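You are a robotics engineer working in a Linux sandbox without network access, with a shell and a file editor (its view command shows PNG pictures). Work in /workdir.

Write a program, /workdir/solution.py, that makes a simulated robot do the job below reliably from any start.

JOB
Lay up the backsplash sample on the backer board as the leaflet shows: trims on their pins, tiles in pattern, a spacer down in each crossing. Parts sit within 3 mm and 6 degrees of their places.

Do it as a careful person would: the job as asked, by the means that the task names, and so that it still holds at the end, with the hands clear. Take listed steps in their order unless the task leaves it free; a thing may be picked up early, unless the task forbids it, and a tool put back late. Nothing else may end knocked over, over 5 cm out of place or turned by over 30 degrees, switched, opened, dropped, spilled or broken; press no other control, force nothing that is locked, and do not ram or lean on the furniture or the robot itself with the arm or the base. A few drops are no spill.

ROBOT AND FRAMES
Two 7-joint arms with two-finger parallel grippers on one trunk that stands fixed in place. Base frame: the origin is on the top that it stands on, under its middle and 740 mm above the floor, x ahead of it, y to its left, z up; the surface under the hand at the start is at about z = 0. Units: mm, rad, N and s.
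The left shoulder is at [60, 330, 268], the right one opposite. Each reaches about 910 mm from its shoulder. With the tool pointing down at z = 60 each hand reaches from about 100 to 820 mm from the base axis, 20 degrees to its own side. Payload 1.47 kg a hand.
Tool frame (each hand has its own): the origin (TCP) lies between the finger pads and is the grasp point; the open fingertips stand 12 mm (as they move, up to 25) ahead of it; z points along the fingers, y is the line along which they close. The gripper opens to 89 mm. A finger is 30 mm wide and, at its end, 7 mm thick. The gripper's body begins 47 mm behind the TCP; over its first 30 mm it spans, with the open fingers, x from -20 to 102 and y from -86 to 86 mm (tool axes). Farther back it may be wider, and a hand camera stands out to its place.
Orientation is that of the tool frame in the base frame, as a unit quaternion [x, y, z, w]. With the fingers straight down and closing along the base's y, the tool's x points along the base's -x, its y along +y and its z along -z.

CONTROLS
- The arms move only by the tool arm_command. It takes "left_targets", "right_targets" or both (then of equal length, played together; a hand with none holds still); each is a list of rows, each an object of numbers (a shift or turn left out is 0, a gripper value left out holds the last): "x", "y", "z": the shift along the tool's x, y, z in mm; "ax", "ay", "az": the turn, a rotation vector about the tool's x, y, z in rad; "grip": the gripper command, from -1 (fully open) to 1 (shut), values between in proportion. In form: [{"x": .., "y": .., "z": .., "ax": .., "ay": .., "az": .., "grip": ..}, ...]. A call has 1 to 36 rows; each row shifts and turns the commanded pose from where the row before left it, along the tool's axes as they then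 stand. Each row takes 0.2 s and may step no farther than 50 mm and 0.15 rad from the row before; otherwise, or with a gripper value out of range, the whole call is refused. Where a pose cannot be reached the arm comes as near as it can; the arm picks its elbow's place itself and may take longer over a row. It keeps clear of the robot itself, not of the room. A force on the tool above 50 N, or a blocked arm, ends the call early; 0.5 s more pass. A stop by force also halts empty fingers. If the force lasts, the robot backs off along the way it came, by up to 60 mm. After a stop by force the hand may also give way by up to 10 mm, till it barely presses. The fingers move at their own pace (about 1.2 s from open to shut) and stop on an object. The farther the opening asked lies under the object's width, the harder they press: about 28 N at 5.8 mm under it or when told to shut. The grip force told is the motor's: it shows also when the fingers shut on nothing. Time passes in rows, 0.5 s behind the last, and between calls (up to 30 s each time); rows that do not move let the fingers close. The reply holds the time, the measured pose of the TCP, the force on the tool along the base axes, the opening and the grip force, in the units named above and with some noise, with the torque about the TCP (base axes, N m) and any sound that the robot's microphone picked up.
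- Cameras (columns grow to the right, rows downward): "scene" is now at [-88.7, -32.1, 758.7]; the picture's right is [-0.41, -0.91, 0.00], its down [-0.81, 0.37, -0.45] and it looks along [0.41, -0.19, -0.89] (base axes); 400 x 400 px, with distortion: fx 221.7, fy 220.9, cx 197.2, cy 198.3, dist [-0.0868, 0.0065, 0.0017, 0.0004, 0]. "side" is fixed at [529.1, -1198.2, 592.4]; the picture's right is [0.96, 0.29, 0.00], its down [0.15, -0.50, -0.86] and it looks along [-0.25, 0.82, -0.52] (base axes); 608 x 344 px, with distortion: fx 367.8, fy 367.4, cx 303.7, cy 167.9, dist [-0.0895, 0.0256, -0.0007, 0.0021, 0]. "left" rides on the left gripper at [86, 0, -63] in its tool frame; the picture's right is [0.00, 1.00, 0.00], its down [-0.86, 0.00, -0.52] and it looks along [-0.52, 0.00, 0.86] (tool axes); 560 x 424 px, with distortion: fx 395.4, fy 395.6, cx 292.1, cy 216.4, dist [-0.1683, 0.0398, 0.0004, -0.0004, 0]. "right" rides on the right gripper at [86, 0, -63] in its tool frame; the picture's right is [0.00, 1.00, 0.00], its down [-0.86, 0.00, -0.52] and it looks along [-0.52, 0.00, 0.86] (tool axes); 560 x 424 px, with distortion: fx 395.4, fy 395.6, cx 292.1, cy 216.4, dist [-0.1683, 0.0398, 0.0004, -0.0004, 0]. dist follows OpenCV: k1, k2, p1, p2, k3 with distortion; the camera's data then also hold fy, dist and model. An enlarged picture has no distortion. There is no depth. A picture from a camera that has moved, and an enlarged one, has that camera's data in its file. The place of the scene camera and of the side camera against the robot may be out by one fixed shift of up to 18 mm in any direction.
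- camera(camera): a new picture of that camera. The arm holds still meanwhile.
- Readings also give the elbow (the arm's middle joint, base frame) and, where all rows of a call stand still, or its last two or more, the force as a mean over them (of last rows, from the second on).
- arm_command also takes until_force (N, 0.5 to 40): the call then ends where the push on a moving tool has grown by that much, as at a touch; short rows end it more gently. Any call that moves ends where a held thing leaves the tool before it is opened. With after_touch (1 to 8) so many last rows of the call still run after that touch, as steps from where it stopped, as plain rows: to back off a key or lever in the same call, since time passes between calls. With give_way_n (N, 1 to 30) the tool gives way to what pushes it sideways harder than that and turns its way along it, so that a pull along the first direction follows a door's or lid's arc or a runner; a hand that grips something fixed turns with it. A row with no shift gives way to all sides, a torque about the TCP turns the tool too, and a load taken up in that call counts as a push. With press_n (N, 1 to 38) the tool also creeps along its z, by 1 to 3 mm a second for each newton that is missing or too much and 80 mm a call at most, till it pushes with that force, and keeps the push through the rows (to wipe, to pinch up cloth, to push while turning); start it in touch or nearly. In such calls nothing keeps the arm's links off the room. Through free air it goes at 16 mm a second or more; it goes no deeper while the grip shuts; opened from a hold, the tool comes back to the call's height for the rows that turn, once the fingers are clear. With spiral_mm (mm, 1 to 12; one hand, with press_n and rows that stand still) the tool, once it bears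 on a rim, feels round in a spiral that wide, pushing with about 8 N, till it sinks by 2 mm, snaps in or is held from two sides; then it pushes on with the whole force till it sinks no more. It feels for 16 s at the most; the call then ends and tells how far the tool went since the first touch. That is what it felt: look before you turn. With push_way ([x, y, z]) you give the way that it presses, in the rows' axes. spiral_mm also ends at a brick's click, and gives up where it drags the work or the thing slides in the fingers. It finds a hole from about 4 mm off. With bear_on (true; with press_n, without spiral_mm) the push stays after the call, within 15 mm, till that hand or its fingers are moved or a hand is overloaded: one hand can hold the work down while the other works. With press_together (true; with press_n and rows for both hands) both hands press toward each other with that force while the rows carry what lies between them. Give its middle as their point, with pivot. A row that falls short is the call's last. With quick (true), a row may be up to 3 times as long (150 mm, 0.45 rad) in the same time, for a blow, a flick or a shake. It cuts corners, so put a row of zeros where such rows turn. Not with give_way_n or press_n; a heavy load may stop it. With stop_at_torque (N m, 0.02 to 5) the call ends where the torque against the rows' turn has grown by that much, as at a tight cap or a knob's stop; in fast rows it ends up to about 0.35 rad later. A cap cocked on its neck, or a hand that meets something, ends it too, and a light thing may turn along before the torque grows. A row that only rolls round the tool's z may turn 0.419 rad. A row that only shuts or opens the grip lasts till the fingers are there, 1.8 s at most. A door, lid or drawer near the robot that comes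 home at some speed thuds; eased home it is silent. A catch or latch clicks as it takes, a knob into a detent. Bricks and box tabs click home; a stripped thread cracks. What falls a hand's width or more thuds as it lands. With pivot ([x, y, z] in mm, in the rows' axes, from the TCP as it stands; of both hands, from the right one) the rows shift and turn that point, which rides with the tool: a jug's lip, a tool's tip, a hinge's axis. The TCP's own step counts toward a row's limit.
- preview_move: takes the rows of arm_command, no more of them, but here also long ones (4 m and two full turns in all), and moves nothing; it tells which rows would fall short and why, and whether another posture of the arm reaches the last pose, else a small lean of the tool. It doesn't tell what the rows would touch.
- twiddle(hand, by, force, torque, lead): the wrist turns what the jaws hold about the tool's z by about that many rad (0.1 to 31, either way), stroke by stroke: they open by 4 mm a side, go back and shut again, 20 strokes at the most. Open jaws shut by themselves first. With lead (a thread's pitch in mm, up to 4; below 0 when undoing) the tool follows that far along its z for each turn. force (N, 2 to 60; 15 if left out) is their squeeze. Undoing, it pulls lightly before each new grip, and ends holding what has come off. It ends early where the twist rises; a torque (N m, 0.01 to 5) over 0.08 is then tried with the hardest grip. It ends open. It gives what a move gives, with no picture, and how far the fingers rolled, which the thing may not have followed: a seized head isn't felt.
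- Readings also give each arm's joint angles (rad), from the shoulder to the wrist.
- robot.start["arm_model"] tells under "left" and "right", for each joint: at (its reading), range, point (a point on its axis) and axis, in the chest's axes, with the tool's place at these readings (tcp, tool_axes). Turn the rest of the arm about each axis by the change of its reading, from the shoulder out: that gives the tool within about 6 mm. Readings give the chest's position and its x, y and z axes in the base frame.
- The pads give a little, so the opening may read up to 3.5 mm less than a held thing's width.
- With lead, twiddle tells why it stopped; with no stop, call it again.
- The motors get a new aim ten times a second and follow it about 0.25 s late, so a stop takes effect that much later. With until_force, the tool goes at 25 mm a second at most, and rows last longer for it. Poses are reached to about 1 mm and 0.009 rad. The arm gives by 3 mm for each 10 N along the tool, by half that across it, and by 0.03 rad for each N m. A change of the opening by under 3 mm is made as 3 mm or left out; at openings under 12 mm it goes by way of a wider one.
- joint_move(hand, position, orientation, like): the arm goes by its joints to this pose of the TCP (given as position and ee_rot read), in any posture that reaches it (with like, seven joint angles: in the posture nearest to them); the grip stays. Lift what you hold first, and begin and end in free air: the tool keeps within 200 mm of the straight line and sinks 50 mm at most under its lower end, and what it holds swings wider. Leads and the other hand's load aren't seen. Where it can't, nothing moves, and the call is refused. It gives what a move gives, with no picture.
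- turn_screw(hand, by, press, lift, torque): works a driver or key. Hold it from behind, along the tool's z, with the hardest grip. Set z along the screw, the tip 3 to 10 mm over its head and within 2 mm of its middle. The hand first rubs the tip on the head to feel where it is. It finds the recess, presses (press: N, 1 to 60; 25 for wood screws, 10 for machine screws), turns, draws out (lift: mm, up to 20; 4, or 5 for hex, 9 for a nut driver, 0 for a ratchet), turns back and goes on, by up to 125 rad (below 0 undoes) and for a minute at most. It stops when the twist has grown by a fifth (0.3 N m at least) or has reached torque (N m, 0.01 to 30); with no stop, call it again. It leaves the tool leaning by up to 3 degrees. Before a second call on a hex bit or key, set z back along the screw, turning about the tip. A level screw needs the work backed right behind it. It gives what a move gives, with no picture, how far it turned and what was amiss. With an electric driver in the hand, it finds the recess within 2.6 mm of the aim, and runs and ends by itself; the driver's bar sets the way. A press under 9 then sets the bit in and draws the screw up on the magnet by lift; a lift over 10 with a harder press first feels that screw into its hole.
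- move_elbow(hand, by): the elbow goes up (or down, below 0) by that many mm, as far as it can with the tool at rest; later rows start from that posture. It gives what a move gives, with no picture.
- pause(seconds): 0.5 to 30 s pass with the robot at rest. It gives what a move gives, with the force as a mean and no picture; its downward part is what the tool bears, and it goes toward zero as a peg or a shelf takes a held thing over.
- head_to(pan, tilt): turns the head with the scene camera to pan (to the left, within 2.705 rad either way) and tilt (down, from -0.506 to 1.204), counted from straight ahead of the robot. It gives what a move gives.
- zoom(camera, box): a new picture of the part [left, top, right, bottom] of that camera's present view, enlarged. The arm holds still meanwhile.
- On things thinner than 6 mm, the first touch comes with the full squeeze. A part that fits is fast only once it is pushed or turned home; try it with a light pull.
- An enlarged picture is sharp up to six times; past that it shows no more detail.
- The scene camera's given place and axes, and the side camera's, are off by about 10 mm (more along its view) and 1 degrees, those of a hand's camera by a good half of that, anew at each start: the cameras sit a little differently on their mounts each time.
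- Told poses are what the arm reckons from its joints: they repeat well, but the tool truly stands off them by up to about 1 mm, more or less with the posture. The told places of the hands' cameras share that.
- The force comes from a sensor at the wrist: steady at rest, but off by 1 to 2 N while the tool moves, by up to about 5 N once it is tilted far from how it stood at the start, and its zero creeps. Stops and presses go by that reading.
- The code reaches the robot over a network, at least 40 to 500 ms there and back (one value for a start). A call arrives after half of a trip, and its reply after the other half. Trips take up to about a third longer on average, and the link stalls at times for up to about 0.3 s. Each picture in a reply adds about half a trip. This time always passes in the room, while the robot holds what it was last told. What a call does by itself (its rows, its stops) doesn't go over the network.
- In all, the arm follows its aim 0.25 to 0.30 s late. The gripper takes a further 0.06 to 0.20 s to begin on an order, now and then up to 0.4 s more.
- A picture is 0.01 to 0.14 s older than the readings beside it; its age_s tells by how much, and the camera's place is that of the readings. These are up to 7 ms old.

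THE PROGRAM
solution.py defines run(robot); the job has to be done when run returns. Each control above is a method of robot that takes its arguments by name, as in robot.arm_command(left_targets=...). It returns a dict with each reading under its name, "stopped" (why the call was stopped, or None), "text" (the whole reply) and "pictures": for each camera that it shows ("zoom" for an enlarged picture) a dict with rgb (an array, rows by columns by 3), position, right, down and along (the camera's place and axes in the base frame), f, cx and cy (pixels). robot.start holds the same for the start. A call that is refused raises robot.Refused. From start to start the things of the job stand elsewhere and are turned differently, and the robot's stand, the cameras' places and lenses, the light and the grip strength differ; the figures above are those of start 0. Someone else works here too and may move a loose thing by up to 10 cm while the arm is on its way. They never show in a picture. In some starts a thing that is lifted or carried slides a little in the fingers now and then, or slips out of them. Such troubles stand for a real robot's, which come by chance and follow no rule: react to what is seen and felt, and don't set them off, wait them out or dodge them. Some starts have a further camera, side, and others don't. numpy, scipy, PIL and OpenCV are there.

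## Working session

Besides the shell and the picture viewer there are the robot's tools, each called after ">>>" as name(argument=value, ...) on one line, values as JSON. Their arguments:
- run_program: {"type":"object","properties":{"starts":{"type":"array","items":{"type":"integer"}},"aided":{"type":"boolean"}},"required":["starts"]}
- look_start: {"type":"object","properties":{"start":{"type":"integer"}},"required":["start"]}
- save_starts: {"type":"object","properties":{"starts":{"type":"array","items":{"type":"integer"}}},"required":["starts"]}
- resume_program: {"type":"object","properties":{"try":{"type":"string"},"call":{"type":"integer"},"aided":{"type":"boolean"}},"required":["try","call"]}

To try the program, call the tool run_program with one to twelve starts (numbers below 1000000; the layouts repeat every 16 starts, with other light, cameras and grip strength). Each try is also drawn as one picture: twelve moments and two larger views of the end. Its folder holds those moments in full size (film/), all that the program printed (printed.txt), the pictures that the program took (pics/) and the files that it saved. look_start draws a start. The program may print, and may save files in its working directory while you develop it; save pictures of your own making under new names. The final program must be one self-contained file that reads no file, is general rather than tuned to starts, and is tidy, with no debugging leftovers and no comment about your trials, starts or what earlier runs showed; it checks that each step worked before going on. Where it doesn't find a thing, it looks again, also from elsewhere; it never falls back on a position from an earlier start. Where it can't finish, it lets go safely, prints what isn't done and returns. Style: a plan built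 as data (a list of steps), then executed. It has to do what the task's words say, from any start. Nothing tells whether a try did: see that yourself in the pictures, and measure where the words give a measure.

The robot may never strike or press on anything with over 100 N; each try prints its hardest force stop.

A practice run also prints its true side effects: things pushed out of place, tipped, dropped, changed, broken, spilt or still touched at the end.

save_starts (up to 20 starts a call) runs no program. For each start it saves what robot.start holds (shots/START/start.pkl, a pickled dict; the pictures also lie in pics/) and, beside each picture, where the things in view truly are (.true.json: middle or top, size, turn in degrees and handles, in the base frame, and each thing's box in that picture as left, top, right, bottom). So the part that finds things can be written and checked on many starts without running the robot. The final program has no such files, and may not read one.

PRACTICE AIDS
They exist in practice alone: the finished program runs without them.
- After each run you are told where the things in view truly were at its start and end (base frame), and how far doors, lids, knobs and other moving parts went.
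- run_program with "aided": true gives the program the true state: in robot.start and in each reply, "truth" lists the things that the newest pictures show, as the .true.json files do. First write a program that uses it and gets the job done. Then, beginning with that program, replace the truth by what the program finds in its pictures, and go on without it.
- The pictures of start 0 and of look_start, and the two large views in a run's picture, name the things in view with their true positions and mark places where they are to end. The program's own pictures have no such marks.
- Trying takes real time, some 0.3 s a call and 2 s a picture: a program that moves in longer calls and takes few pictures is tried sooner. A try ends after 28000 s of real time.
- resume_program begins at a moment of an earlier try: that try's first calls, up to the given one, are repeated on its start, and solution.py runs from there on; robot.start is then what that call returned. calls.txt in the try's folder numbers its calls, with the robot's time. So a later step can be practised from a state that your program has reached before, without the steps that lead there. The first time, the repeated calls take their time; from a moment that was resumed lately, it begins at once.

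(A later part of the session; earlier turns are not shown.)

View /tmp/a.png

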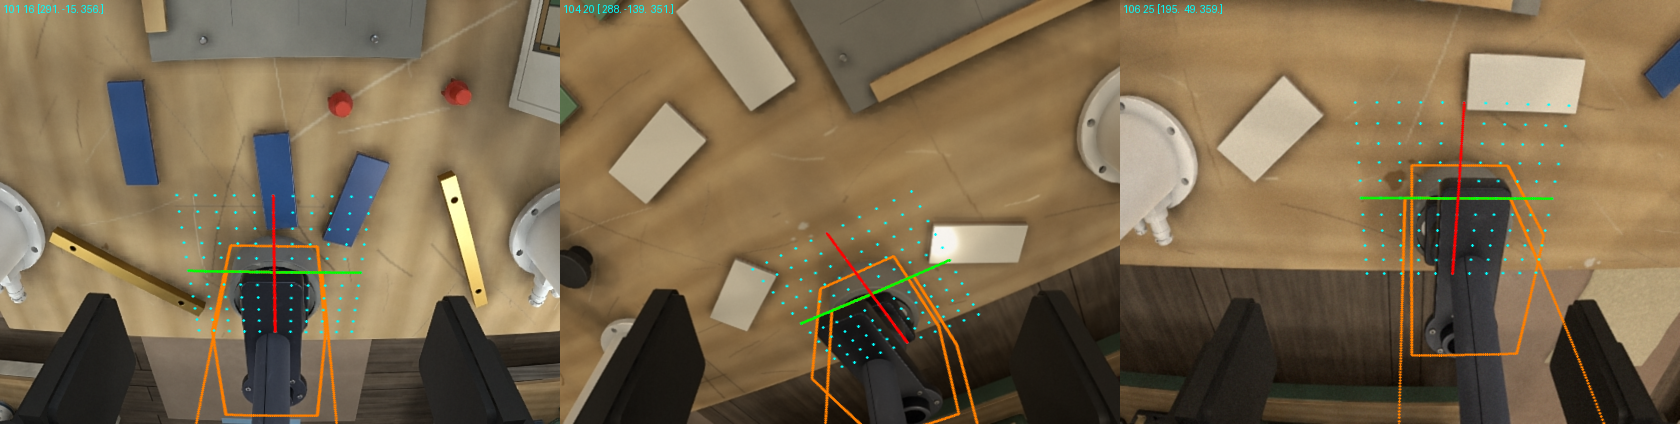

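```bash
cd /workdir; ls; ls src dev runs; wc -l src/*.py; cat src/p0*.py 2>/dev/null; cat src/p1_geometry.py src/p2_things.py
```

```text
dev
main.py
pics
runs
shots
solution.py
src
start0
dev:
base.py
build.py
bundle0.py
cam.py
hook.py
kin0.py
only_survey.py
sheet.py
t_kin.py
util.py

runs:
002_start0
003_start0
004_start0
005_start13
006_start0
007_start1
007_start2
007_start3
007_start6
008_start100
008_start101
008_start103
008_start104
008_start106
008_start107

src:
p1_geometry.py
p2_things.py
p3_vision.py
p4_arm.py
p5_mover.py
p6_bench.py
  204 src/p1_geometry.py
  126 src/p2_things.py
  211 src/p3_vision.py
  234 src/p4_arm.py
  204 src/p5_mover.py
  282 src/p6_bench.py
 1261 total
"""Lay up the backsplash sample: two trims, twelve tiles and six spacers on the backer board.

The hand cameras find the board, the leaflet (an obstacle) and the loose parts, and are calibrated
on the board's own lines.  PLAN is then worked off step by step.  Every part is lined up with the
board in one picture, set down by touch and looked at again before the next step begins.

Units are mm and rad.  Poses are 4 x 4 matrices, in the base frame unless said otherwise.
"""
import copy
import itertools
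from dataclasses import dataclass, field, replace

import cv2
import numpy as np
from scipy.ndimage import gaussian_filter1d
from scipy.spatial import ConvexHull
from scipy.spatial.transform import Rotation

# ------------------------------------------------------------------------------------ geometry

PI = np.pi
FINGERS_DOWN = np.diag([1.0, -1.0, -1.0, 1.0])


def pose(x=0.0, y=0.0, z=0.0, yaw=0.0):
    c, s = np.cos(yaw), np.sin(yaw)
    return np.array([[c, -s, 0, x], [s, c, 0, y], [0, 0, 1, z], [0, 0, 0, 1.0]])


def twist(change):
    """The pose given by a shift and a rotation vector."""
    result = np.eye(4)
    result[:3, :3] = cv2.Rodrigues(np.array(change[3:], float))[0]
    result[:3, 3] = change[:3]
    return result


def untwist(frame):
    return np.concatenate([frame[:3, 3], cv2.Rodrigues(frame[:3, :3])[0].ravel()])


def frame_of(position, axes):
    result = np.eye(4)
    result[:3, :3] = Rotation.from_matrix(np.transpose(axes)).as_matrix()
    result[:3, 3] = position
    return result


def inverse(frame):
    return np.linalg.inv(frame)


def apply(frame, points):
    return np.asarray(points, float) @ frame[:3, :3].T + frame[:3, 3]


def heading(frame):
    return np.arctan2(frame[1, 0], frame[0, 0])


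def level(frame):
    return pose(*frame[:3, 3], heading(frame))


def raised(frame, by):
    return pose(z=by) @ frame


def at_height(frame, z):
    return raised(frame, z - frame[2, 3])


def wrap(angle, period=2 * PI):
    return (angle + period / 2) % period - period / 2


def norm(vectors):
    return np.linalg.norm(vectors, axis=-1)


def unit(vectors):
    return vectors / np.maximum(norm(vectors), 1e-9)[..., None]


def apart(a, b):
    """The level distance between two poses."""
    return norm(a[:2, 3] - b[:2, 3])


def between(a, b, step, turn):
    """Poses on the straight way from a to b, the last being b, at most step and turn apart."""
    change = untwist(inverse(a) @ b)
    count = int(np.ceil(max(norm(change[:3]) / step, norm(change[3:]) / turn, 1e-6)))
    return [a @ twist(change * k / count) for k in range(1, count + 1)]


def lattice(xs, ys, zs):
    return np.array(list(itertools.product(xs, ys, zs)), float)


class Solid:
    """A convex body."""

    def __init__(self, corners):
        self.hull = ConvexHull(corners)
        self.planes = np.unique(self.hull.equations.round(5), axis=0)
        self.middle = (self.hull.max_bound + self.hull.min_bound) / 2
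        self.half = (self.hull.max_bound - self.hull.min_bound) / 2
        self.frame = np.eye(4)

    def at(self, frame):
        moved = copy.copy(self)
        moved.frame = frame @ self.frame
        return moved

    def grown(self, by):
        larger = copy.copy(self)
        larger.planes, larger.half = self.planes - (0, 0, 0, by), self.half + by
        return larger

    def distance(self, points):
        """How far the points lie from the body's bounding box."""
        local = apply(inverse(self.frame), points) - self.middle
        return norm(np.maximum(np.abs(local) - self.half, 0))

    def hides(self, eye, points, depth=1.0):
        """Which rays from the eye meet the body before depth times the way to their point."""
        back = inverse(self.frame)
        eye = apply(back, eye)
        rate = (apply(back, points) - eye) @ self.planes[:, :3].T
        room = -0.15 - self.planes[:, 3] - self.planes[:, :3] @ eye
        cut = room / np.where(rate == 0, 1e-9, rate)
        enter = np.where(rate < 0, cut, 0).max(axis=-1)
        leave = np.where(rate >= 0, cut, np.inf).min(axis=-1)
        return (enter < leave) & (enter < depth) & (leave > 0)


def block(*layers):
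    """A body about the z axis from layers of (half length, half width, z)."""
    return Solid(np.vstack([lattice((-x, x), (-y, y), (z,)) for x, y, z in layers]))


def box(half_length, half_width, bottom, top):
    return block((half_length, half_width, bottom), (half_length, half_width, top))


def drum(*layers):
    """A round body about the z axis from layers of (radius, z)."""
    angles = np.arange(32) * PI / 16
    return Solid([(r * np.cos(a), r * np.sin(a), z) for r, z in layers for a in angles])


# A sketch is an array of marks by which a thing is recognised.  Each mark holds a point, the way
# its edge runs, the normals of the two faces that meet there, and a tint: weights on the logarithms
# of red, green and blue whose sum falls by about one across the edge, from the thing outward.

def stroke(a, b, normals, tint, step):
    a, b = np.array(a, float), np.array(b, float)
    count = max(1, round(norm(b - a) / step))
    return np.array([[a + (b - a) * (k + 0.5) / count, unit(b - a), *normals, tint]
                     for k in range(count)])


def drawn_line(a, b, tint, step):
    return stroke(a, b, ((0, 0, 1), (0, 0, -1)), tint, step)


def placed_sketch(frame, sketch):
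    moved = sketch.copy()
    moved[:, :4] = sketch[:, :4] @ frame[:3, :3].T
    moved[:, 0] += frame[:3, 3]
    return moved


def outline(solid, tint, step):
    hull, strokes = solid.hull, []
    for face, neighbours in enumerate(hull.neighbors):
        for corner, other in enumerate(neighbours):
            normals = hull.equations[[face, other], :3]
            if face < other and normals[0] @ normals[1] < 0.999:
                a, b = hull.points[np.delete(hull.simplices[face], corner)]
                strokes.append(stroke(a, b, normals, tint, step))
    return placed_sketch(solid.frame, np.concatenate(strokes))


@dataclass
class Model:
    """What a thing looks like: its sketch, and the bodies of it that may hide some of its marks."""
    sketch: np.ndarray
    bodies: tuple = ()
    one_colour: bool = False    # then a mark with another of the bodies behind it does not show either


def rim_probes(half_length, half_width, inside, outside, step):
    """Pairs of points just inside and just outside a rectangle."""
    pairs = []
    for sign in (-1, 1):
        for x in np.linspace(inside - half_length, half_length - inside, round(2 * half_length / step)):
            pairs.append([(x, sign * (half_width - inside)), (x, sign * (half_width + outside))])
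        for y in np.linspace(inside - half_width, half_width - inside, max(3, round(2 * half_width / step))):
            pairs.append([(sign * (half_length - inside), y), (sign * (half_length + outside), y)])
    return np.array(pairs)


# -------------------------------------------------------------------------- the things and the plan

@dataclass(eq=False)
class Kind:
    """A sort of part.  Its frame lies in the middle of its underside, x along its length."""
    name: str
    body: Solid
    model: Model
    tint: np.ndarray
    hue: tuple                  # ranges of log(red / green) and log(green / blue) against grey
    width: float                # between the finger pads
    tip_height: float           # of the fingertips over its underside, when it is held
    probes: np.ndarray = None
    symmetry: float = PI

    @property
    def height(self):
        return 2 * self.body.half[2]


def tile_kind(name, width, tint, hue):
    half, tint = width / 2, np.array(tint)
    glaze = block((52, half, 6.5), (52, half, 8.2), (51.2, half - 0.8, 9))
    return Kind(name, box(52, half, 0, 9), Model(outline(glaze, tint, 3)), tint, hue, width, 2,
                rim_probes(52, half, 3, 5, 9))


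def trim_kind():
    body, tint = box(98, 8, 0, 12), np.array([0, 3.0, -3.0])
    holes = [outline(drum((4, 11.9), (4, 12)).at(pose(x)), (-0.6, -0.6, 0), 1) for x in (-70, 70)]
    return Kind("trim", body, Model(np.concatenate([outline(body, tint, 3), *holes])), tint,
                ((0.0, 0.45), (0.39, 2.0)), 16, 2.4, rim_probes(98, 8, 3, 13, 11))


def spacer_kind():
    blade, tint = block((11, 0.75, 0), (11, 1.5, 2.3), (11, 1.5, 9)), np.array([1.4, -1.4, 0])
    lumps = (blade, blade.at(pose(yaw=PI / 2)), drum((11, 9), (11, 10.5)),
             drum((7, 10), (7, 26.6), (5.6, 28)))
    model = Model(np.concatenate([outline(lump, tint, 1) for lump in lumps]), lumps, one_colour=True)
    return Kind("spacer", box(11, 11, 0, 28), model, tint, ((0.55, 3.0), (-0.4, 0.4)), 14, 11.6,
                symmetry=PI / 2)


GREEN = tile_kind("green tile", 50, (-3.5, 3.5, 0), ((-0.7, -0.11), (0.03, 0.45)))
WHITE = tile_kind("white tile", 50, (0, 0, 2.2), ((-0.08, 0.07), (-0.1, 0.1)))
LINER = tile_kind("blue liner", 34, (-1.8, 0, 1.8), ((-1.5, -0.04), (-1.2, -0.14)))
TRIM = trim_kind()
SPACER = spacer_kind()
KINDS = (GREEN, WHITE, LINER, TRIM, SPACER)

# The board's frame lies on the table under its middle, x along the batten and y away from it.
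BOARD_TOP = 12.0
SLAB = block((185, 115, 0), (185, 115, 11), (184, 114, BOARD_TOP))
BATTEN = block((160, 9, 11), (160, 9, 18), (159.2, 8.2, 19)).at(pose(y=-104))
NOT_WOOD = np.array([-2.8, 0, 2.8])
WOOD_HUE = ((0.07, 0.26), (0.14, 0.36))
INK = np.array([-4.0, -4.0, -4.0])
BOARD_SKETCH = np.concatenate(
    [[mark for mark in outline(SLAB, NOT_WOOD, 5) if mark[0, 1] > -110 or abs(mark[0, 0]) > 165],
     [mark for mark in outline(BATTEN, -NOT_WOOD, 6) if mark[0, 1] > -97 or abs(mark[0, 0]) > 159]]
    + [drawn_line((-157, y, BOARD_TOP), (157, y, BOARD_TOP), INK, 4) for y in (-43, 11, 49, 103)]
    + [drawn_line((x, -88, BOARD_TOP), (x, 104, BOARD_TOP), INK, 4) for x in (-54, 54)])
BOARD_PROBES = np.array(
    [pair for pair in rim_probes(185, 115, 6, 14, 20) if pair[1, 1] > -115]
    + [[(x, -88), (x, -104)] for x in range(-150, 151, 20)]
    + [[(s * 174, y), (s * 146, y)] for s in (-1, 1) for y in (-101, -104, -107, -110)])

# The leaflet is a card that leans back on a foot; its frame lies in the middle of its lower edge.
CARD = box(210, 150, -3, 0).at(twist([0, 75, 130, PI / 3, 0, 0]))
CARD_FOOT = box(212, 50, 0, 165).at(pose(y=150))
CARD_MODEL = Model(np.array([mark for mark in outline(CARD, NOT_WOOD, 8) if mark[0, 2] < 90]))
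LEAFLET_SHAPE = Solid(np.vstack([lattice((-222, 222), (-8, 205), (-1,)), lattice((-222, 222), (145, 160), (272,))]))
LEAFLET_PROBES = np.array(
    [[(x, 7), (x, -7)] for x in range(-200, 201, 20)]
    + [[(s * 202, y), (s * 222, y)] for s in (-1, 1) for y in (3, 6, 9, 12)])

JOINT = 4.0


@dataclass(frozen=True)
class Step:
    """One part and its place on the board."""
    name: str
    kind: Kind
    x: float
    y: float
    yaw: float = 0.0
    lead: float = 0.0           # a tile is set down this far out, for the finger, and pushed home

    @property
    def place(self):
        return pose(self.x, self.y, BOARD_TOP, self.yaw)


def row(number, y, kinds, lead):
    places = zip(("left", "middle", "right"), (-108.2, 0, 108.2), kinds)
    return [Step(f"row {number}, {side} {kind.name}", kind, x, y, lead=lead) for side, x, kind in places]


PLAN = [
    Step("left trim", TRIM, -169.4, 3, PI / 2),
    Step("right trim", TRIM, 169.4, 3, PI / 2),
    *row(1, -69.8, (WHITE, GREEN, WHITE), lead=12),
    *row(2, -15.7, (GREEN, WHITE, GREEN), lead=12 - JOINT),
    *row(3, 30.4, (LINER, LINER, LINER), lead=12 - JOINT),
    *row(4, 76.5, (WHITE, GREEN, WHITE), lead=12 - JOINT),
    *[Step(f"{side} spacer over row {number}", SPACER, x, y)
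      for number, y in ((1, -42.7), (2, 11.3), (3, 49.4)) for side, x in (("left", -54), ("right", 54))],
]


@dataclass(eq=False)
class Part:
    kind: Kind
    at: np.ndarray
    seen_from: float = 0.0      # the camera's distance when it was measured

    @property
    def solid(self):
        return self.kind.body.at(self.at)


class Setback(Exception):
    """Something did not go as meant; the step may be tried again."""
```

```bash
cd /workdir; cat src/p3_vision.py
```

```text
# -------------------------------------------------------------------------------------- vision

def spread(x, y, z, roll, pitch, yaw):
    """How far a guessed pose may be out, in mm and degrees."""
    return np.array([x, y, z, *np.radians([roll, pitch, yaw])])


def settle(errors, spreads, scale):
    """Robust least squares for changes that are expected to be within spreads of zero."""
    change = np.zeros(len(spreads))
    steps = np.eye(len(spreads)) * 1e-3
    for _ in range(4):
        now = errors(change * spreads)
        slope = np.array([errors((change + step) * spreads) - now for step in steps]).T * 1e3
        move = np.zeros(len(spreads))
        for _ in range(4):
            weighted = slope.T / (1 + ((now + slope @ move) / scale) ** 2) ** 2
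            move = -np.linalg.solve(weighted @ slope + np.eye(len(spreads)), weighted @ now + change)
        change += move
        if np.abs(slope @ move).max(initial=0) < 0.5:
            break
    return change * spreads


@dataclass
class Match:
    """The marks of a sketch that were found in a picture."""
    points: np.ndarray
    pixels: np.ndarray
    normals: np.ndarray
    in_view: int


@dataclass
class Fit:
    at: np.ndarray
    match: Match
    hits: int

    @property
    def support(self):
        return self.hits / max(self.match.in_view, 1)


class Picture:
    """A hand camera's picture, with what is needed to measure in it."""

    def __init__(self, shot, arm):
        self.arm = arm
        self.rgb = shot["rgb"]
        self.told = frame_of(shot["position"], [shot["right"], shot["down"], shot["along"]])
        self.focal = np.array([shot["f"], shot.get("fy", shot["f"])])
        self.centre = np.array([shot["cx"], shot["cy"]])
        self.lens = shot.get("dist", np.zeros(5))
        self.tool = arm.tool
        self.fingers = [finger.at(arm.tool) for finger in finger_shapes(arm.opening)]
        self.logs = np.log(self.rgb.astype(np.float32) + 3)

    @property
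    def camera(self):
        return self.told @ self.arm.mount

    @property
    def eye(self):
        return self.camera[:3, 3]

    def pixels(self, points, camera=None):
        local = apply(inverse(self.camera if camera is None else camera), points)
        depth = np.maximum(local[..., 2], 1e-3)
        x, y = np.clip(local[..., 0] / depth, -1.3, 1.3), np.clip(local[..., 1] / depth, -1.3, 1.3)
        k1, k2, p1, p2, k3 = self.lens
        r2 = x * x + y * y
        gain = 1 + r2 * (k1 + r2 * (k2 + r2 * k3))
        bent = [x * gain + 2 * p1 * x * y + p2 * (r2 + 2 * x * x),
                y * gain + 2 * p2 * x * y + p1 * (r2 + 2 * y * y)]
        return np.stack(bent, axis=-1) * self.focal + self.centre

    def shows(self, points, solids=()):
        pixels, eye = self.pixels(points), self.eye
        shown = ((pixels > 4) & (pixels < np.array(self.rgb.shape[1::-1]) - 5)).all(axis=-1)
        for solid in (*self.fingers, *solids):
            shown[shown] = ~solid.hides(eye, points[shown])
        return shown

    def sample(self, pixels):
        pixels = pixels.astype(np.float32)
        return cv2.remap(self.logs, pixels[..., 0], pixels[..., 1], cv2.INTER_LINEAR,
                         borderMode=cv2.BORDER_REPLICATE)

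    def tones(self, points):
        """The logarithms of the colours at the points, counted from the board's grey."""
        return self.sample(self.pixels(points)[None])[0] - self.arm.grey

    def match(self, model, at, reach, solids):
        """Look for the model's visible marks within reach of where they are expected."""
        marks, eye = placed_sketch(at, model.sketch), self.eye
        facing = np.einsum("nfk,nk->nf", marks[:, 2:4], eye - marks[:, 0]) > 0
        keep = facing[:, 0] != facing[:, 1]
        keep[keep] = self.shows(marks[keep, 0], solids)
        for body in model.bodies:
            keep[keep] = ~body.at(at).hides(eye, marks[keep, 0], np.inf if model.one_colour else 1)
        if not keep.any():
            return Match(np.zeros((0, 3)), np.zeros((0, 2)), np.zeros((0, 2)), 0)
        points, ways, first, second, tints = marks[keep].transpose(1, 0, 2)
        is_line = norm(first + second) < 1e-6
        outward = unit(np.cross(ways, points - eye))
        outward *= np.where(((first + second) * outward).sum(axis=1) < 0, -1, 1)[:, None]
        pixels = self.pixels(points)
        along = unit(self.pixels(points + 0.1 * ways) - pixels)
        normals = along[:, ::-1] * (-1, 1)
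        per_mm = ((self.pixels(points + 0.1 * outward) - pixels) * normals).sum(axis=1) * 10
        normals *= np.sign(per_mm)[:, None]
        reaches = np.clip(reach * np.abs(per_mm), 1.5, 40)
        offsets = np.arange(-np.ceil(reaches.max()) - 4, np.ceil(reaches.max()) + 4.1, 0.5)
        across = pixels[:, None] + normals[:, None] * offsets[:, None]
        slide = along[:, None] * np.where(is_line, 1.6, 0.5)[:, None, None]
        colours = np.mean([self.sample(across + k * slide) for k in range(-2, 3)], axis=0)
        profiles = np.einsum("nsk,nk->ns", colours, tints)
        response = np.where(is_line[:, None], -gaussian_filter1d(profiles, 2.2, order=2) * 20,
                            -gaussian_filter1d(profiles, 2.0, order=1) * 7)
        before, peak, after = response[:, :-2], response[:, 1:-1], response[:, 2:]
        distance = np.abs(offsets[1:-1]) / reaches[:, None]
        merit = np.minimum(peak, 1.2) * (1 - 0.4 * distance)
        merit *= (peak > 0.28) & (peak >= before) & (peak > after) & (distance <= 1)
        rows = np.flatnonzero(merit.max(axis=1) > 0)
        best = rows, merit[rows].argmax(axis=1)
        fine = 0.25 * (before[best] - after[best]) / (before[best] - 2 * peak[best] + after[best])
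        found = pixels[rows] + normals[rows] * (offsets[1:-1][best[1]] + fine)[:, None]
        return Match(model.sketch[keep, 0][rows], found, normals[rows], len(points))

    def errors(self, match, at, camera=None):
        return ((self.pixels(apply(at, match.points), camera) - match.pixels) * match.normals).sum(axis=1)

    def fit(self, model, guess, spreads, reach, solids=(), pivot=None):
        """The pose near the guess at which the model agrees best with the picture.

        The spreads hold in the axes of the pivot, which is the thing's own frame if left out.
        """
        pivot = guess if pivot is None else pivot
        rest = inverse(pivot) @ guess
        per_mm = self.focal[0] / norm(guess[:3, 3] - self.eye)
        at = guess
        for width in (reach, reach / 2, reach / 4, 1.0):
            match = self.match(model, at, max(width, 1.0), solids)
            change = settle(lambda c: self.errors(match, pivot @ twist(c) @ rest),
                            spreads, max(1.2, width * per_mm))
            at = pivot @ twist(change) @ rest
        return Fit(at, match, int((np.abs(self.errors(match, at)) < max(1.0, 0.4 * per_mm)).sum()))

    def best_fit(self, model, guesses, spreads, reach, solids=()):
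        fits = [self.fit(model, guess, spreads, reach, solids) for guess in guesses]
        return max(fits, key=lambda fit: 2 * fit.hits - fit.match.in_view)


def has_hue(tones, hue):
    (least_red, most_red), (least_yellow, most_yellow) = hue
    red, yellow = tones[..., 0] - tones[..., 1], tones[..., 1] - tones[..., 2]
    return (red > least_red) & (red < most_red) & (yellow > least_yellow) & (yellow < most_yellow)


class TopView:
    """A picture as seen from straight above, on the plane z, in cells of the given size."""

    def __init__(self, picture, z, cell, solids):
        eye, way = picture.eye, picture.camera[:3, 2]
        half = 1.15 * (eye[2] - z)
        middle = eye + way * (z - eye[2]) / way[2]
        steps = np.arange(-half, half, cell)
        self.cell = cell
        self.points = middle + np.stack(np.meshgrid(steps, steps, [0.0], indexing="ij"), axis=-1)[:, :, 0]
        self.valid = picture.shows(self.points, solids)
        self.tones = cv2.GaussianBlur(picture.sample(picture.pixels(self.points)), (0, 0), 0.8)
        self.tones -= picture.arm.grey

    def scan(self, probes, tint, seeds, yaws, least):
        """Poses, best first, at which the tint falls between the probes' points, with their scores."""
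        margin = int(norm(probes).max() / self.cell) + 2
        values = np.pad(np.where(self.valid, self.tones @ tint, np.nan), margin, constant_values=np.nan)
        stride, values = values.shape[1], values.ravel().astype(np.float32)
        cells = np.argwhere(seeds)
        cells = cells[cells.sum(axis=1) % 2 == 0]
        if not len(cells):
            return []
        starts = ((cells + margin) @ (stride, 1))[:, None]
        scores = []
        for yaw in yaws:
            offsets = np.rint(probes @ pose(yaw=yaw)[:2, :2].T / self.cell).astype(int) @ (stride, 1)
            fall = np.clip(values[starts + offsets[:, 0]] - values[starts + offsets[:, 1]], 0, 1)
            scores.append(np.where(np.isnan(fall), 0.15, fall).mean(axis=1))
        best_yaw, scores = np.argmax(scores, axis=0), np.max(scores, axis=0)
        points, found = self.points[cells[:, 0], cells[:, 1]], []
        while scores.max() > least:
            best = scores.argmax()
            at = pose(*points[best, :2], 0, yaws[best_yaw[best]])
            found.append((at, scores[best]))
            scores[(np.abs(apply(inverse(at), points)[:, :2]) < np.abs(probes).max(axis=(0, 1))).all(axis=1)] = 0
        return found

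    def guesses(self, kind):
        """Rough poses of the parts of a kind."""
        coloured = (has_hue(self.tones, kind.hue) & self.valid).astype(np.uint8)
        if kind.probes is not None:
            window = round(30 / self.cell)
            seeds = cv2.blur(coloured.astype(np.float32), (window, window)) > 0.3
            yaws = np.arange(0, PI, 3.6 / kind.body.half[0])
            return [at for at, _ in self.scan(kind.probes, kind.tint, seeds, yaws, 0.52)]
        count, labels = cv2.connectedComponents(coloured)
        blobs = [self.points[labels == label] for label in range(1, count)]
        return [pose(*blob.mean(axis=0)[:2]) for blob in blobs if 180 < len(blob) * self.cell ** 2 < 2200]
```

```bash
cd /workdir; cat src/p4_arm.py src/p5_mover.py
```

```text
# ---------------------------------------------------------------------------------------- arms

WIDEST = 88.9
FINGER_THICKNESS = 7.7
UPRIGHT_WRIST = 0.0
FLIPPED_WRISTS = (2.8, -2.8)        # angles of the fifth joint with which the hand gets close to its base
HEAD_POST = (box(65, 48, 0, 125).at(pose(-28)), box(70, 55, 0, 860).at(pose(-70)))


def fingertip(opening):
    """How far the fingertips stand ahead of the TCP."""
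    return np.interp(opening, (0, 15, 33, 50, 67, 89), (24.6, 25.6, 25.3, 23.5, 20, 13))


def finger_shapes(opening):
    """The two fingers in the tool's frame, a little larger than they are."""
    tip = fingertip(opening)
    layers = ((12, 10, tip + 1.5), (17, 17, tip - 14), (17, 32, -47))
    return [Solid(np.vstack([lattice((-x, x), side * (opening / 2 + np.array([-1.2, y])), (z,))
                             for x, y, z in layers])) for side in (-1, 1)]


def hand_balls(opening):
    """Balls (x, y, z, radius) in the tool's frame that fill the gripper and its camera."""
    tip, y = fingertip(opening), opening / 2
    finger = [(x, y + 4, tip - 4, 4) for x in (-9, -3, 3, 9)]
    finger += [(x, y + 7, tip - 24, 9) for x in (-7, 7)]
    finger += [(0, y + 13, tip - 48, 19), (0, y + 18, -62, 24), (0, 22, -105, 38)]
    body = [(86, 0, -68, 23), (55, 0, -90, 28), (0, 0, -150, 42), (0, 0, -195, 42), (0, 0, -247, 48)]
    return np.array([(x, side * y, z, r) for x, y, z, r in finger for side in (-1, 1)] + body)


class Arm:
    """One arm: its kinematics, its latest readings and its moves."""

    def __init__(self, robot, side):
        self.robot, self.side = robot, side
        model = robot.start["arm_model"][side]
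        chest = frame_of(robot.start["chest position"], robot.start["chest axes"])
        self.zero, self.limits = np.array(model["at"]), np.array(model["range"])
        self.pivots = apply(chest, model["point"])
        self.axes = unit(np.array(model["axis"]) @ chest[:3, :3].T)
        self.tool_at_zero = chest @ frame_of(model["tcp"], model["tool_axes"])
        self.screws = np.zeros((7, 4, 4))
        self.screws[:, :3, :3] = np.cross(np.eye(3), self.axes[:, None])
        self.screws[:, :3, 3] = np.cross(self.pivots, self.axes)
        self.base = self.pivots[0, :2]
        self.sense = np.sign(self.axes[0, 2])
        self.column = np.array([(*self.base, z, 52) for z in range(30, 280, 40)])
        self.column_shape = drum((70, -1), (66, 40), (62, 330)).at(pose(*self.base))
        self.mount = np.eye(4)                          # the camera's true place from its told one
        self.grey = np.log([118, 110, 98])              # the board as this camera shows it
        self.board = None                               # the board as this arm reckons it
        self.read(robot.start)
        self.aim = self.tool                            # the commanded pose, which rows go on from
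        self.rest = self.angles                         # its posture while the other arm works

    # Kinematics.

    def links(self, angles):
        turn = (np.asarray(angles) - self.zero)[..., None, None]
        frames = np.eye(4) + np.sin(turn) * self.screws + (1 - np.cos(turn)) * (self.screws @ self.screws)
        for k in range(1, 7):
            frames[..., k, :, :] = frames[..., k - 1, :, :] @ frames[..., k, :, :]
        return frames

    def joint_places(self, frames):
        return np.einsum("...kij,kj->...ki", frames[..., :3, :3], self.pivots) + frames[..., :3, 3]

    def tool_at(self, angles):
        return self.links(angles)[..., 6, :, :] @ self.tool_at_zero

    def solve(self, goal, angles, still=()):
        """The nearest joint angles that reach the goal without moving the joints named in still."""
        angles = np.array(angles, float)
        for _ in range(30):
            frames = self.links(angles)
            tool = frames[6] @ self.tool_at_zero
            error = np.concatenate([(goal - tool)[:3, 3] / 300,
                                    cv2.Rodrigues(goal[:3, :3] @ tool[:3, :3].T)[0].ravel()])
            if norm(error) < 1e-3:
                return angles
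            axes = np.einsum("kij,kj->ki", frames[:, :3, :3], self.axes)
            slope = np.hstack([np.cross(axes, tool[:3, 3] - self.joint_places(frames)) / 300, axes])
            slope[list(still)] = 0
            move = slope @ np.linalg.solve(slope.T @ slope + 1e-4 * np.eye(6), error)
            angles += move * min(1, 0.4 / np.abs(move).max())
        return None

    def allows(self, angles):
        return angles is not None and (np.abs(angles - self.limits.mean(axis=1))
                                       < np.ptp(self.limits, axis=1) / 2 - 0.025).all()

    def polar(self, frame):
        x, y = frame[:2, 3] - self.base
        return np.hypot(x, y), np.arctan2(y, x)

    def polar_pose(self, radius, bearing, z, yaw):
        x, y = self.base + radius * np.array([np.cos(bearing), np.sin(bearing)])
        return pose(x, y, z, yaw) @ FINGERS_DOWN

    def posture(self, goal, wrist):
        """Joint angles for the goal with the elbow up and the fifth joint at the given angle."""
        bearing = self.polar(goal)[1]
        roll = wrap(self.sense * (bearing - heading(goal)) + wrist)
        bend = 1.2 if wrist == UPRIGHT_WRIST else -0.5
        angles = self.solve(goal, (self.sense * bearing, 0, 0, 2.0, wrist, bend, roll), still=(4,))
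        if angles is not None:
            angles[6] = wrap(angles[6])
        return angles if self.allows(angles) else None

    def track(self, path, angles):
        """The postures that the arm goes through along a path, or None if it cannot."""
        postures = []
        for goal in path:
            angles = self.solve(goal, angles)
            if not self.allows(angles):
                return None
            postures.append(angles)
        return np.array(postures)

    def paths(self, start, end, angles):
        """Ways for the tool between two poses, swinging round the arm's base where they are long."""
        (r0, b0), (r1, b1) = self.polar(start), self.polar(end)
        roll = wrap(angles[6] + self.sense * (b1 - b0 - heading(end) + heading(start))) - angles[6]
        turn = b1 - b0 - self.sense * roll
        if apart(start, end) < 190 and abs(turn) < 0.8:
            yield between(start, end, 30, 0.14)
            return
        for middle in ((r0 + r1) / 2, r0, r1, 200, 450, 620):
            length = np.hypot(abs(r0 - middle) + abs(r1 - middle), max(r0, r1, middle) * (b1 - b0))
            shares = np.linspace(0, 1, int(max(length / 26, abs(turn) / 0.135)) + 2)[1:-1]
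            radii = r0 * (1 - shares) ** 3 + 3 * middle * shares * (1 - shares) + r1 * shares ** 3
            yield [self.polar_pose(radius, b0 + (b1 - b0) * (3 - 2 * share) * share ** 2,
                                   start[2, 3] + (end - start)[2, 3] * share, heading(start) + turn * share)
                   for radius, share in zip(radii, shares)] + [end]

    def link_balls(self, postures):
        """Balls (x, y, z, radius) along the upper arm and the forearm."""
        frames = self.links(postures)
        places = self.joint_places(frames)
        shoulder, elbow, wrist = places[..., 1, :], places[..., 3, :], places[..., 5, :]
        way = frames[..., 4, :3, :3] @ self.axes[4]
        knee = wrist - way * ((wrist - elbow) * way).sum(axis=-1, keepdims=True)
        centres = [shoulder + (elbow - shoulder) * share for share in (0, 0.25, 0.5, 0.75, 1)]
        centres += [knee + (wrist - knee) * share for share in np.linspace(0, 1, 7)]
        radii = np.broadcast_to(np.repeat([70, 58], (5, 7))[:, None], (*shoulder.shape[:-1], 12, 1))
        return np.concatenate([np.stack(centres, axis=-2), radii], axis=-1)

    # Readings and moves.

    def read(self, reply):
        turn = Rotation.from_quat(reply[f"{self.side}_ee_rot"]).as_matrix()
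        self.tool = frame_of(reply[f"{self.side}_position"], turn.T)
        self.angles = np.array(reply[f"{self.side}_joint angles"])
        self.opening = reply[f"{self.side}_width"]
        self.stopped = reply["stopped"]

    def rows(self, path):
        steps = [untwist(inverse(a) @ b) for a, b in zip([self.aim, *path], path)]
        return [dict(zip(("x", "y", "z", "ax", "ay", "az"), map(float, step))) for step in steps]

    def follow(self, stops, step=42.0, opening=None, **options):
        """Move the tool straight from stop to stop.  Tells whether it got to the last one."""
        path = [self.aim]
        for stop in stops:
            path += between(path[-1], stop, step, 0.145)
        for first in range(1, len(path), 36):
            part = path[first:first + 36]
            rows = self.rows(part)
            if opening is not None:
                rows[0]["grip"] = self.grip_value(opening)
            self.read(self.robot.arm_command(**{f"{self.side}_targets": rows}, **options))
            off = untwist(inverse(part[-1]) @ self.tool)
            if self.stopped or norm(off[:3]) > 3 or norm(off[3:]) > 0.03:
                self.take_up_aim([self.aim, *part])
                return False
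            self.aim = part[-1]
        return True

    def take_up_aim(self, path):
        """After a stop, the commanded pose lies on the path as far as the tool got."""
        dense = [goal for a, b in zip(path, path[1:]) for goal in between(a, b, 0.5, 0.005)]
        gaps = [norm(untwist(inverse(goal) @ self.tool) * (1, 1, 1, 100, 100, 100)) for goal in dense]
        self.aim = dense[np.argmin(gaps)] if min(gaps) < 2.5 else self.tool

    def go(self, *stops, **options):
        if not self.follow(stops, **options):
            raise Setback(f"the {self.side} hand did not get where it was sent")

    def go_exactly(self, goal):
        """Go to the goal, and make up for it if the tool comes to rest beside it."""
        self.go(goal)
        off = self.tool[:2, 3] - goal[:2, 3]
        if norm(off) > 0.6:
            self.aim = pose(*off * 0.7) @ self.aim
            self.go(goal)

    def feel_down(self, by, force):
        """Lower the tool gently till it meets something.  Tells how far short of by it stopped."""
        goal = raised(self.aim, -by)
        path = between(self.aim, raised(goal, 3), 3.5, 1) if by > 4 else []
        self.follow([*path, raised(goal, 1.5), goal], step=3.6, until_force=force)
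        return self.tool[2, 3] - goal[2, 3]

    @staticmethod
    def grip_value(opening):
        return float(np.clip(1 - 2 * opening / WIDEST, -1, 1))

    def set_opening(self, opening):
        self.read(self.robot.arm_command(**{f"{self.side}_targets": [{"grip": self.grip_value(opening)}]}))

    def reaches(self, path):
        """Ask the robot whether it can take the tool along a path."""
        picks = np.unique(np.linspace(0, len(path) - 1, 36).round().astype(int))
        reply = self.robot.preview_move(**{f"{self.side}_targets": self.rows([path[k] for k in picks])})
        return "fall short" not in reply["text"]

    def swing(self, angles, goal):
        """Go by the joints to the goal, in the given posture.  Tells whether that worked."""
        turn = Rotation.from_matrix(goal[:3, :3]).as_quat()
        try:
            self.read(self.robot.joint_move(hand=self.side, position=goal[:3, 3].tolist(),
                                            orientation=turn.tolist(), like=np.asarray(angles).tolist()))
        except self.robot.Refused:
            return False
        arrived = not self.stopped and norm((self.tool - goal)[:3, 3]) < 3
        self.aim = goal if arrived else self.tool
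        return arrived and np.abs(self.angles - angles).max() < 0.5

    def picture(self):
        return Picture(self.robot.camera(camera=self.side)["pictures"][self.side], self)


# ------------------------------------------------------------------------------ motion planning

SAFE_HEIGHT = 350.0         # of the TCP; above anything that stands on the bench
LOOK_HEIGHT = 100.0
CARRY_HEIGHT = 45.0         # of a carried part's underside


def carried_along(frames, balls):
    """Where balls that ride with a frame are for each of its poses."""
    centres = np.einsum("...ij,bj->...bi", frames[..., :3, :3], balls[:, :3]) + frames[..., None, :3, 3]
    return np.concatenate([centres, np.broadcast_to(balls[:, 3:], (*centres.shape[:-1], 1))], axis=-1)


def gap(moving, fixed):
    """The least gap between two sets of balls, for each pose of the moving set."""
    return (norm(moving[:, :, None, :3] - fixed[:, :3]) - moving[..., 3:] - fixed[:, 3]).min(axis=(1, 2))


@dataclass
class Route:
    """One of the ways to do a manoeuvre: tool poses to pass, and what the hand does on them."""
    stops: list
    opening: float
    cost: float = 0.0
    arm: Arm = None             # None leaves the choice free
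    part: Part = None           # the part that the fingers may touch
    hold: np.ndarray = None     # the tool in the part's frame, if it is carried after the second stop
    turn: float = 0.0           # which of the part's like turns it is set down in
    legs: list = field(default_factory=list)

    def balls(self, stop):
        """The hand and its load on the way to a stop."""
        if self.hold is None or stop < 3:
            return hand_balls(self.opening)
        half = self.part.kind.body.half
        spans = [np.linspace(-h + 7, h - 7, int(h / 8) + 1) for h in half[:2]]
        centres = apply(inverse(self.hold), lattice(*spans, (10,)))
        return np.vstack([hand_balls(self.part.kind.width), np.c_[centres, np.full(len(centres), 10)]])


class Mover:
    """Moves one arm at a time clear of the bench's things, with the other one parked."""

    def __init__(self, robot):
        self.arms = [Arm(robot, side) for side in ("left", "right")]
        self.active = None
        self.tall = list(HEAD_POST)
        self.floor = SAFE_HEIGHT - 60       # the hands stay above this till the leaflet is found

    def low_things(self, but=None):
        return []

    def other(self, arm):
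        return self.arms[1 - self.arms.index(arm)]

    def hand_slack(self, hand, spare):
        """The room that the hand's balls have left at each pose: to tall things, and to low ones."""
        centres, radii = hand[..., :3], hand[..., 3]
        tall = [(solid.distance(centres) - radii).min(axis=1) - 6 for solid in self.tall]
        tall += [gap(hand, arm.column) for arm in self.arms]
        low = [centres[..., 2] - self.floor]
        if (centres[..., 2] - radii).min() < 50:
            low += [solid.distance(centres) for solid in self.low_things(spare)]
        return np.min(tall, axis=0), (np.min(low, axis=0) - radii).min(axis=1)

    def slack(self, arm, postures, balls, spare=None):
        """The room that the whole arm has left in each posture, with the other arm at its rest."""
        hand, links = carried_along(arm.tool_at(postures), balls), arm.link_balls(postures)
        tall, low = self.hand_slack(hand, spare)
        room = [solid.distance(links[..., :3]) - 10 for solid in self.tall] + [links[..., 2] - 110]
        other = self.other(arm)
        resting = np.vstack([other.link_balls(other.rest),
                             carried_along(other.tool_at(other.rest), hand_balls(WIDEST))])
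        return np.min([tall, (np.min(room, axis=0) - links[..., 3]).min(axis=1),
                       gap(links, resting) - 20, gap(hand, resting) - 20], axis=0), low

    def swings_clear(self, arm, start, end):
        postures = np.linspace(start, end, int(np.abs(end - start).max() / 0.05) + 2)
        tall, low = self.slack(arm, postures, hand_balls(arm.opening))
        places = arm.tool_at(postures)[:, :3, 3]
        from_ends = np.minimum(norm(places - places[0]), norm(places - places[-1]))
        margin = np.minimum(from_ends / 4, 25) + min(tall[0], low[0], 0) - 0.1
        sunk = min(places[0, 2], places[-1, 2]) - places[:, 2].min()
        return (np.minimum(tall, low) >= margin).all() and sunk < 45

    def travel(self, arm, angles, goal):
        """Take the empty hand to the goal by the joints, by way of higher places where need be."""
        def higher(posture):
            tool = arm.tool_at(posture)
            radius, bearing = arm.polar(tool)
            upright = pose(*tool[:3, 3], heading(tool)) @ FINGERS_DOWN
            drawn_in = arm.polar_pose(np.clip(radius, 280, 450), bearing, 260, heading(tool))
            ways = [arm.solve(at_height(upright, max(tool[2, 3], 210)), posture, still=(4,)),
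                    arm.solve(drawn_in, posture, still=(4,)),
                    arm.posture(at_height(upright, SAFE_HEIGHT + 20), UPRIGHT_WRIST),
                    arm.posture(arm.polar_pose(330, bearing, SAFE_HEIGHT + 30, bearing), UPRIGHT_WRIST)]
            return [way for way in ways if arm.allows(way)]

        nodes = [arm.angles, *higher(arm.angles), *higher(angles)[::-1], angles]
        chains = {0: [arm.angles]}
        for end in (len(nodes) - 1, *range(1, len(nodes))):
            for start in sorted(chains, key=lambda k: len(chains[k])):
                if len(nodes) - 1 not in chains and self.swings_clear(arm, nodes[start], nodes[end]):
                    chains[end] = chains[start] + [nodes[end]]
                    break
        chain = chains.get(len(nodes) - 1)
        if chain is None:
            return False
        postures = []
        for start, end in zip(chain, chain[1:]):
            pieces = int(abs(end[0] - start[0]) / 1.3) + 1
            postures += list(np.linspace(start, end, pieces + 1)[1:])
        return all(arm.swing(posture, arm.tool_at(posture)) for posture in postures[:-1]) and arm.swing(angles, goal)

    def withdraw(self, arm, height=LOOK_HEIGHT):
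        if arm.aim[2, 3] < height - 5:
            arm.follow([at_height(arm.aim, height)])

    def park(self, arm):
        self.withdraw(arm)
        for bearing in np.sign(arm.base[1]) * np.radians((95, 75, 115)):
            goal = arm.polar_pose(400, bearing, SAFE_HEIGHT + 50, bearing)
            if self.travel(arm, arm.posture(goal, UPRIGHT_WRIST), goal):
                arm.rest = arm.angles
                return True
        return False

    def trace(self, arm, angles, route, from_here):
        """Go through a route in thought.  Gives its legs as lists of poses, or None."""
        legs = []
        for stop, (start, end) in enumerate(zip([arm.aim, *route.stops], route.stops)):
            if stop == 0 and not from_here:
                paths = [[end]]
            else:
                paths = arm.paths(start, end, angles)
            for path in paths:
                postures = arm.track(path, angles)
                if postures is not None and np.min(self.slack(arm, postures, route.balls(stop), route.part)) >= 0:
                    break
            else:
                return None
            legs.append(path)
            angles = postures[-1]
        return legs

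    def candidates(self, routes):
        """Routes with an arm and a wrist (None: as it stands), the most comfortable first."""
        ranked = []
        for route in routes:
            lean = max(-stop[2, 2] < 0.98 for stop in route.stops)
            for arm in [route.arm] if route.arm else self.arms:
                radii, bearings = np.transpose([arm.polar(stop) for stop in route.stops])
                if radii.min() < 110 or radii.max() > (900 if lean else 728) or np.abs(bearings).max() > 2.9:
                    continue
                cost = route.cost + 2 * (arm is not self.active) + max(radii.max() - 640, 0) / 50
                cramped = max(260 - radii.min(), 0) / 25
                first = route.stops[0]
                if (arm is self.active and apart(first, arm.aim) < 130 and abs((first - arm.aim)[2, 3]) < 130
                        and abs(wrap(heading(first) - heading(arm.aim))) < 0.8):
                    ranked.append((cost - 1.5 + min(cramped, 1), route, arm, None))
                if radii.min() > 195:
                    twisted = np.abs(wrap(bearings - [heading(stop) for stop in route.stops])).max()
                    ranked.append((cost + cramped + max(twisted - 2.4, 0), route, arm, UPRIGHT_WRIST))
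                if radii.max() < 570 and first[2, 3] < 260:
                    ranked += [(cost + 4, route, arm, wrist) for wrist in FLIPPED_WRISTS]
        return [entry[1:] for entry in sorted(ranked, key=lambda entry: entry[0])]

    def ways(self, routes):
        """The routes that can be done, each with its arm and first posture, best first."""
        fitting = {}
        for route, arm, wrist in self.candidates(routes):
            if id(route) not in fitting:
                fitting[id(route)] = all(
                    np.min(self.hand_slack(carried_along(stop[None], route.balls(k)), route.part)) >= 0
                    for k, stop in enumerate(route.stops))
            if not fitting[id(route)]:
                continue
            angles = arm.angles if wrist is None else arm.posture(route.stops[0], wrist)
            legs = angles is not None and self.trace(arm, angles, route, wrist is None)
            if legs:
                yield replace(route, arm=arm, legs=legs), None if wrist is None else angles

    def possible(self, routes):
        return next(self.ways(routes), None) is not None

    def enter(self, routes):
        """Bring a hand to the first stop of the best route.  Gives that route, or None."""
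        for route, angles in itertools.islice(self.ways(routes), 8):
            arm = route.arm
            if self.active not in (None, arm) and not self.park(self.active):
                raise Setback("an arm cannot be parked")
            self.active = arm
            if angles is None:
                arrived = arm.follow(route.legs[0], opening=route.opening)
            else:
                self.withdraw(arm, min(LOOK_HEIGHT, route.stops[0][2, 3]))
                if abs(arm.opening - route.opening) > 4:
                    arm.set_opening(route.opening)
                arrived = self.travel(arm, angles, route.stops[0])
            if arrived and (len(route.legs) == 1 or arm.reaches(sum(route.legs[1:], []))):
                return route
        return None
```

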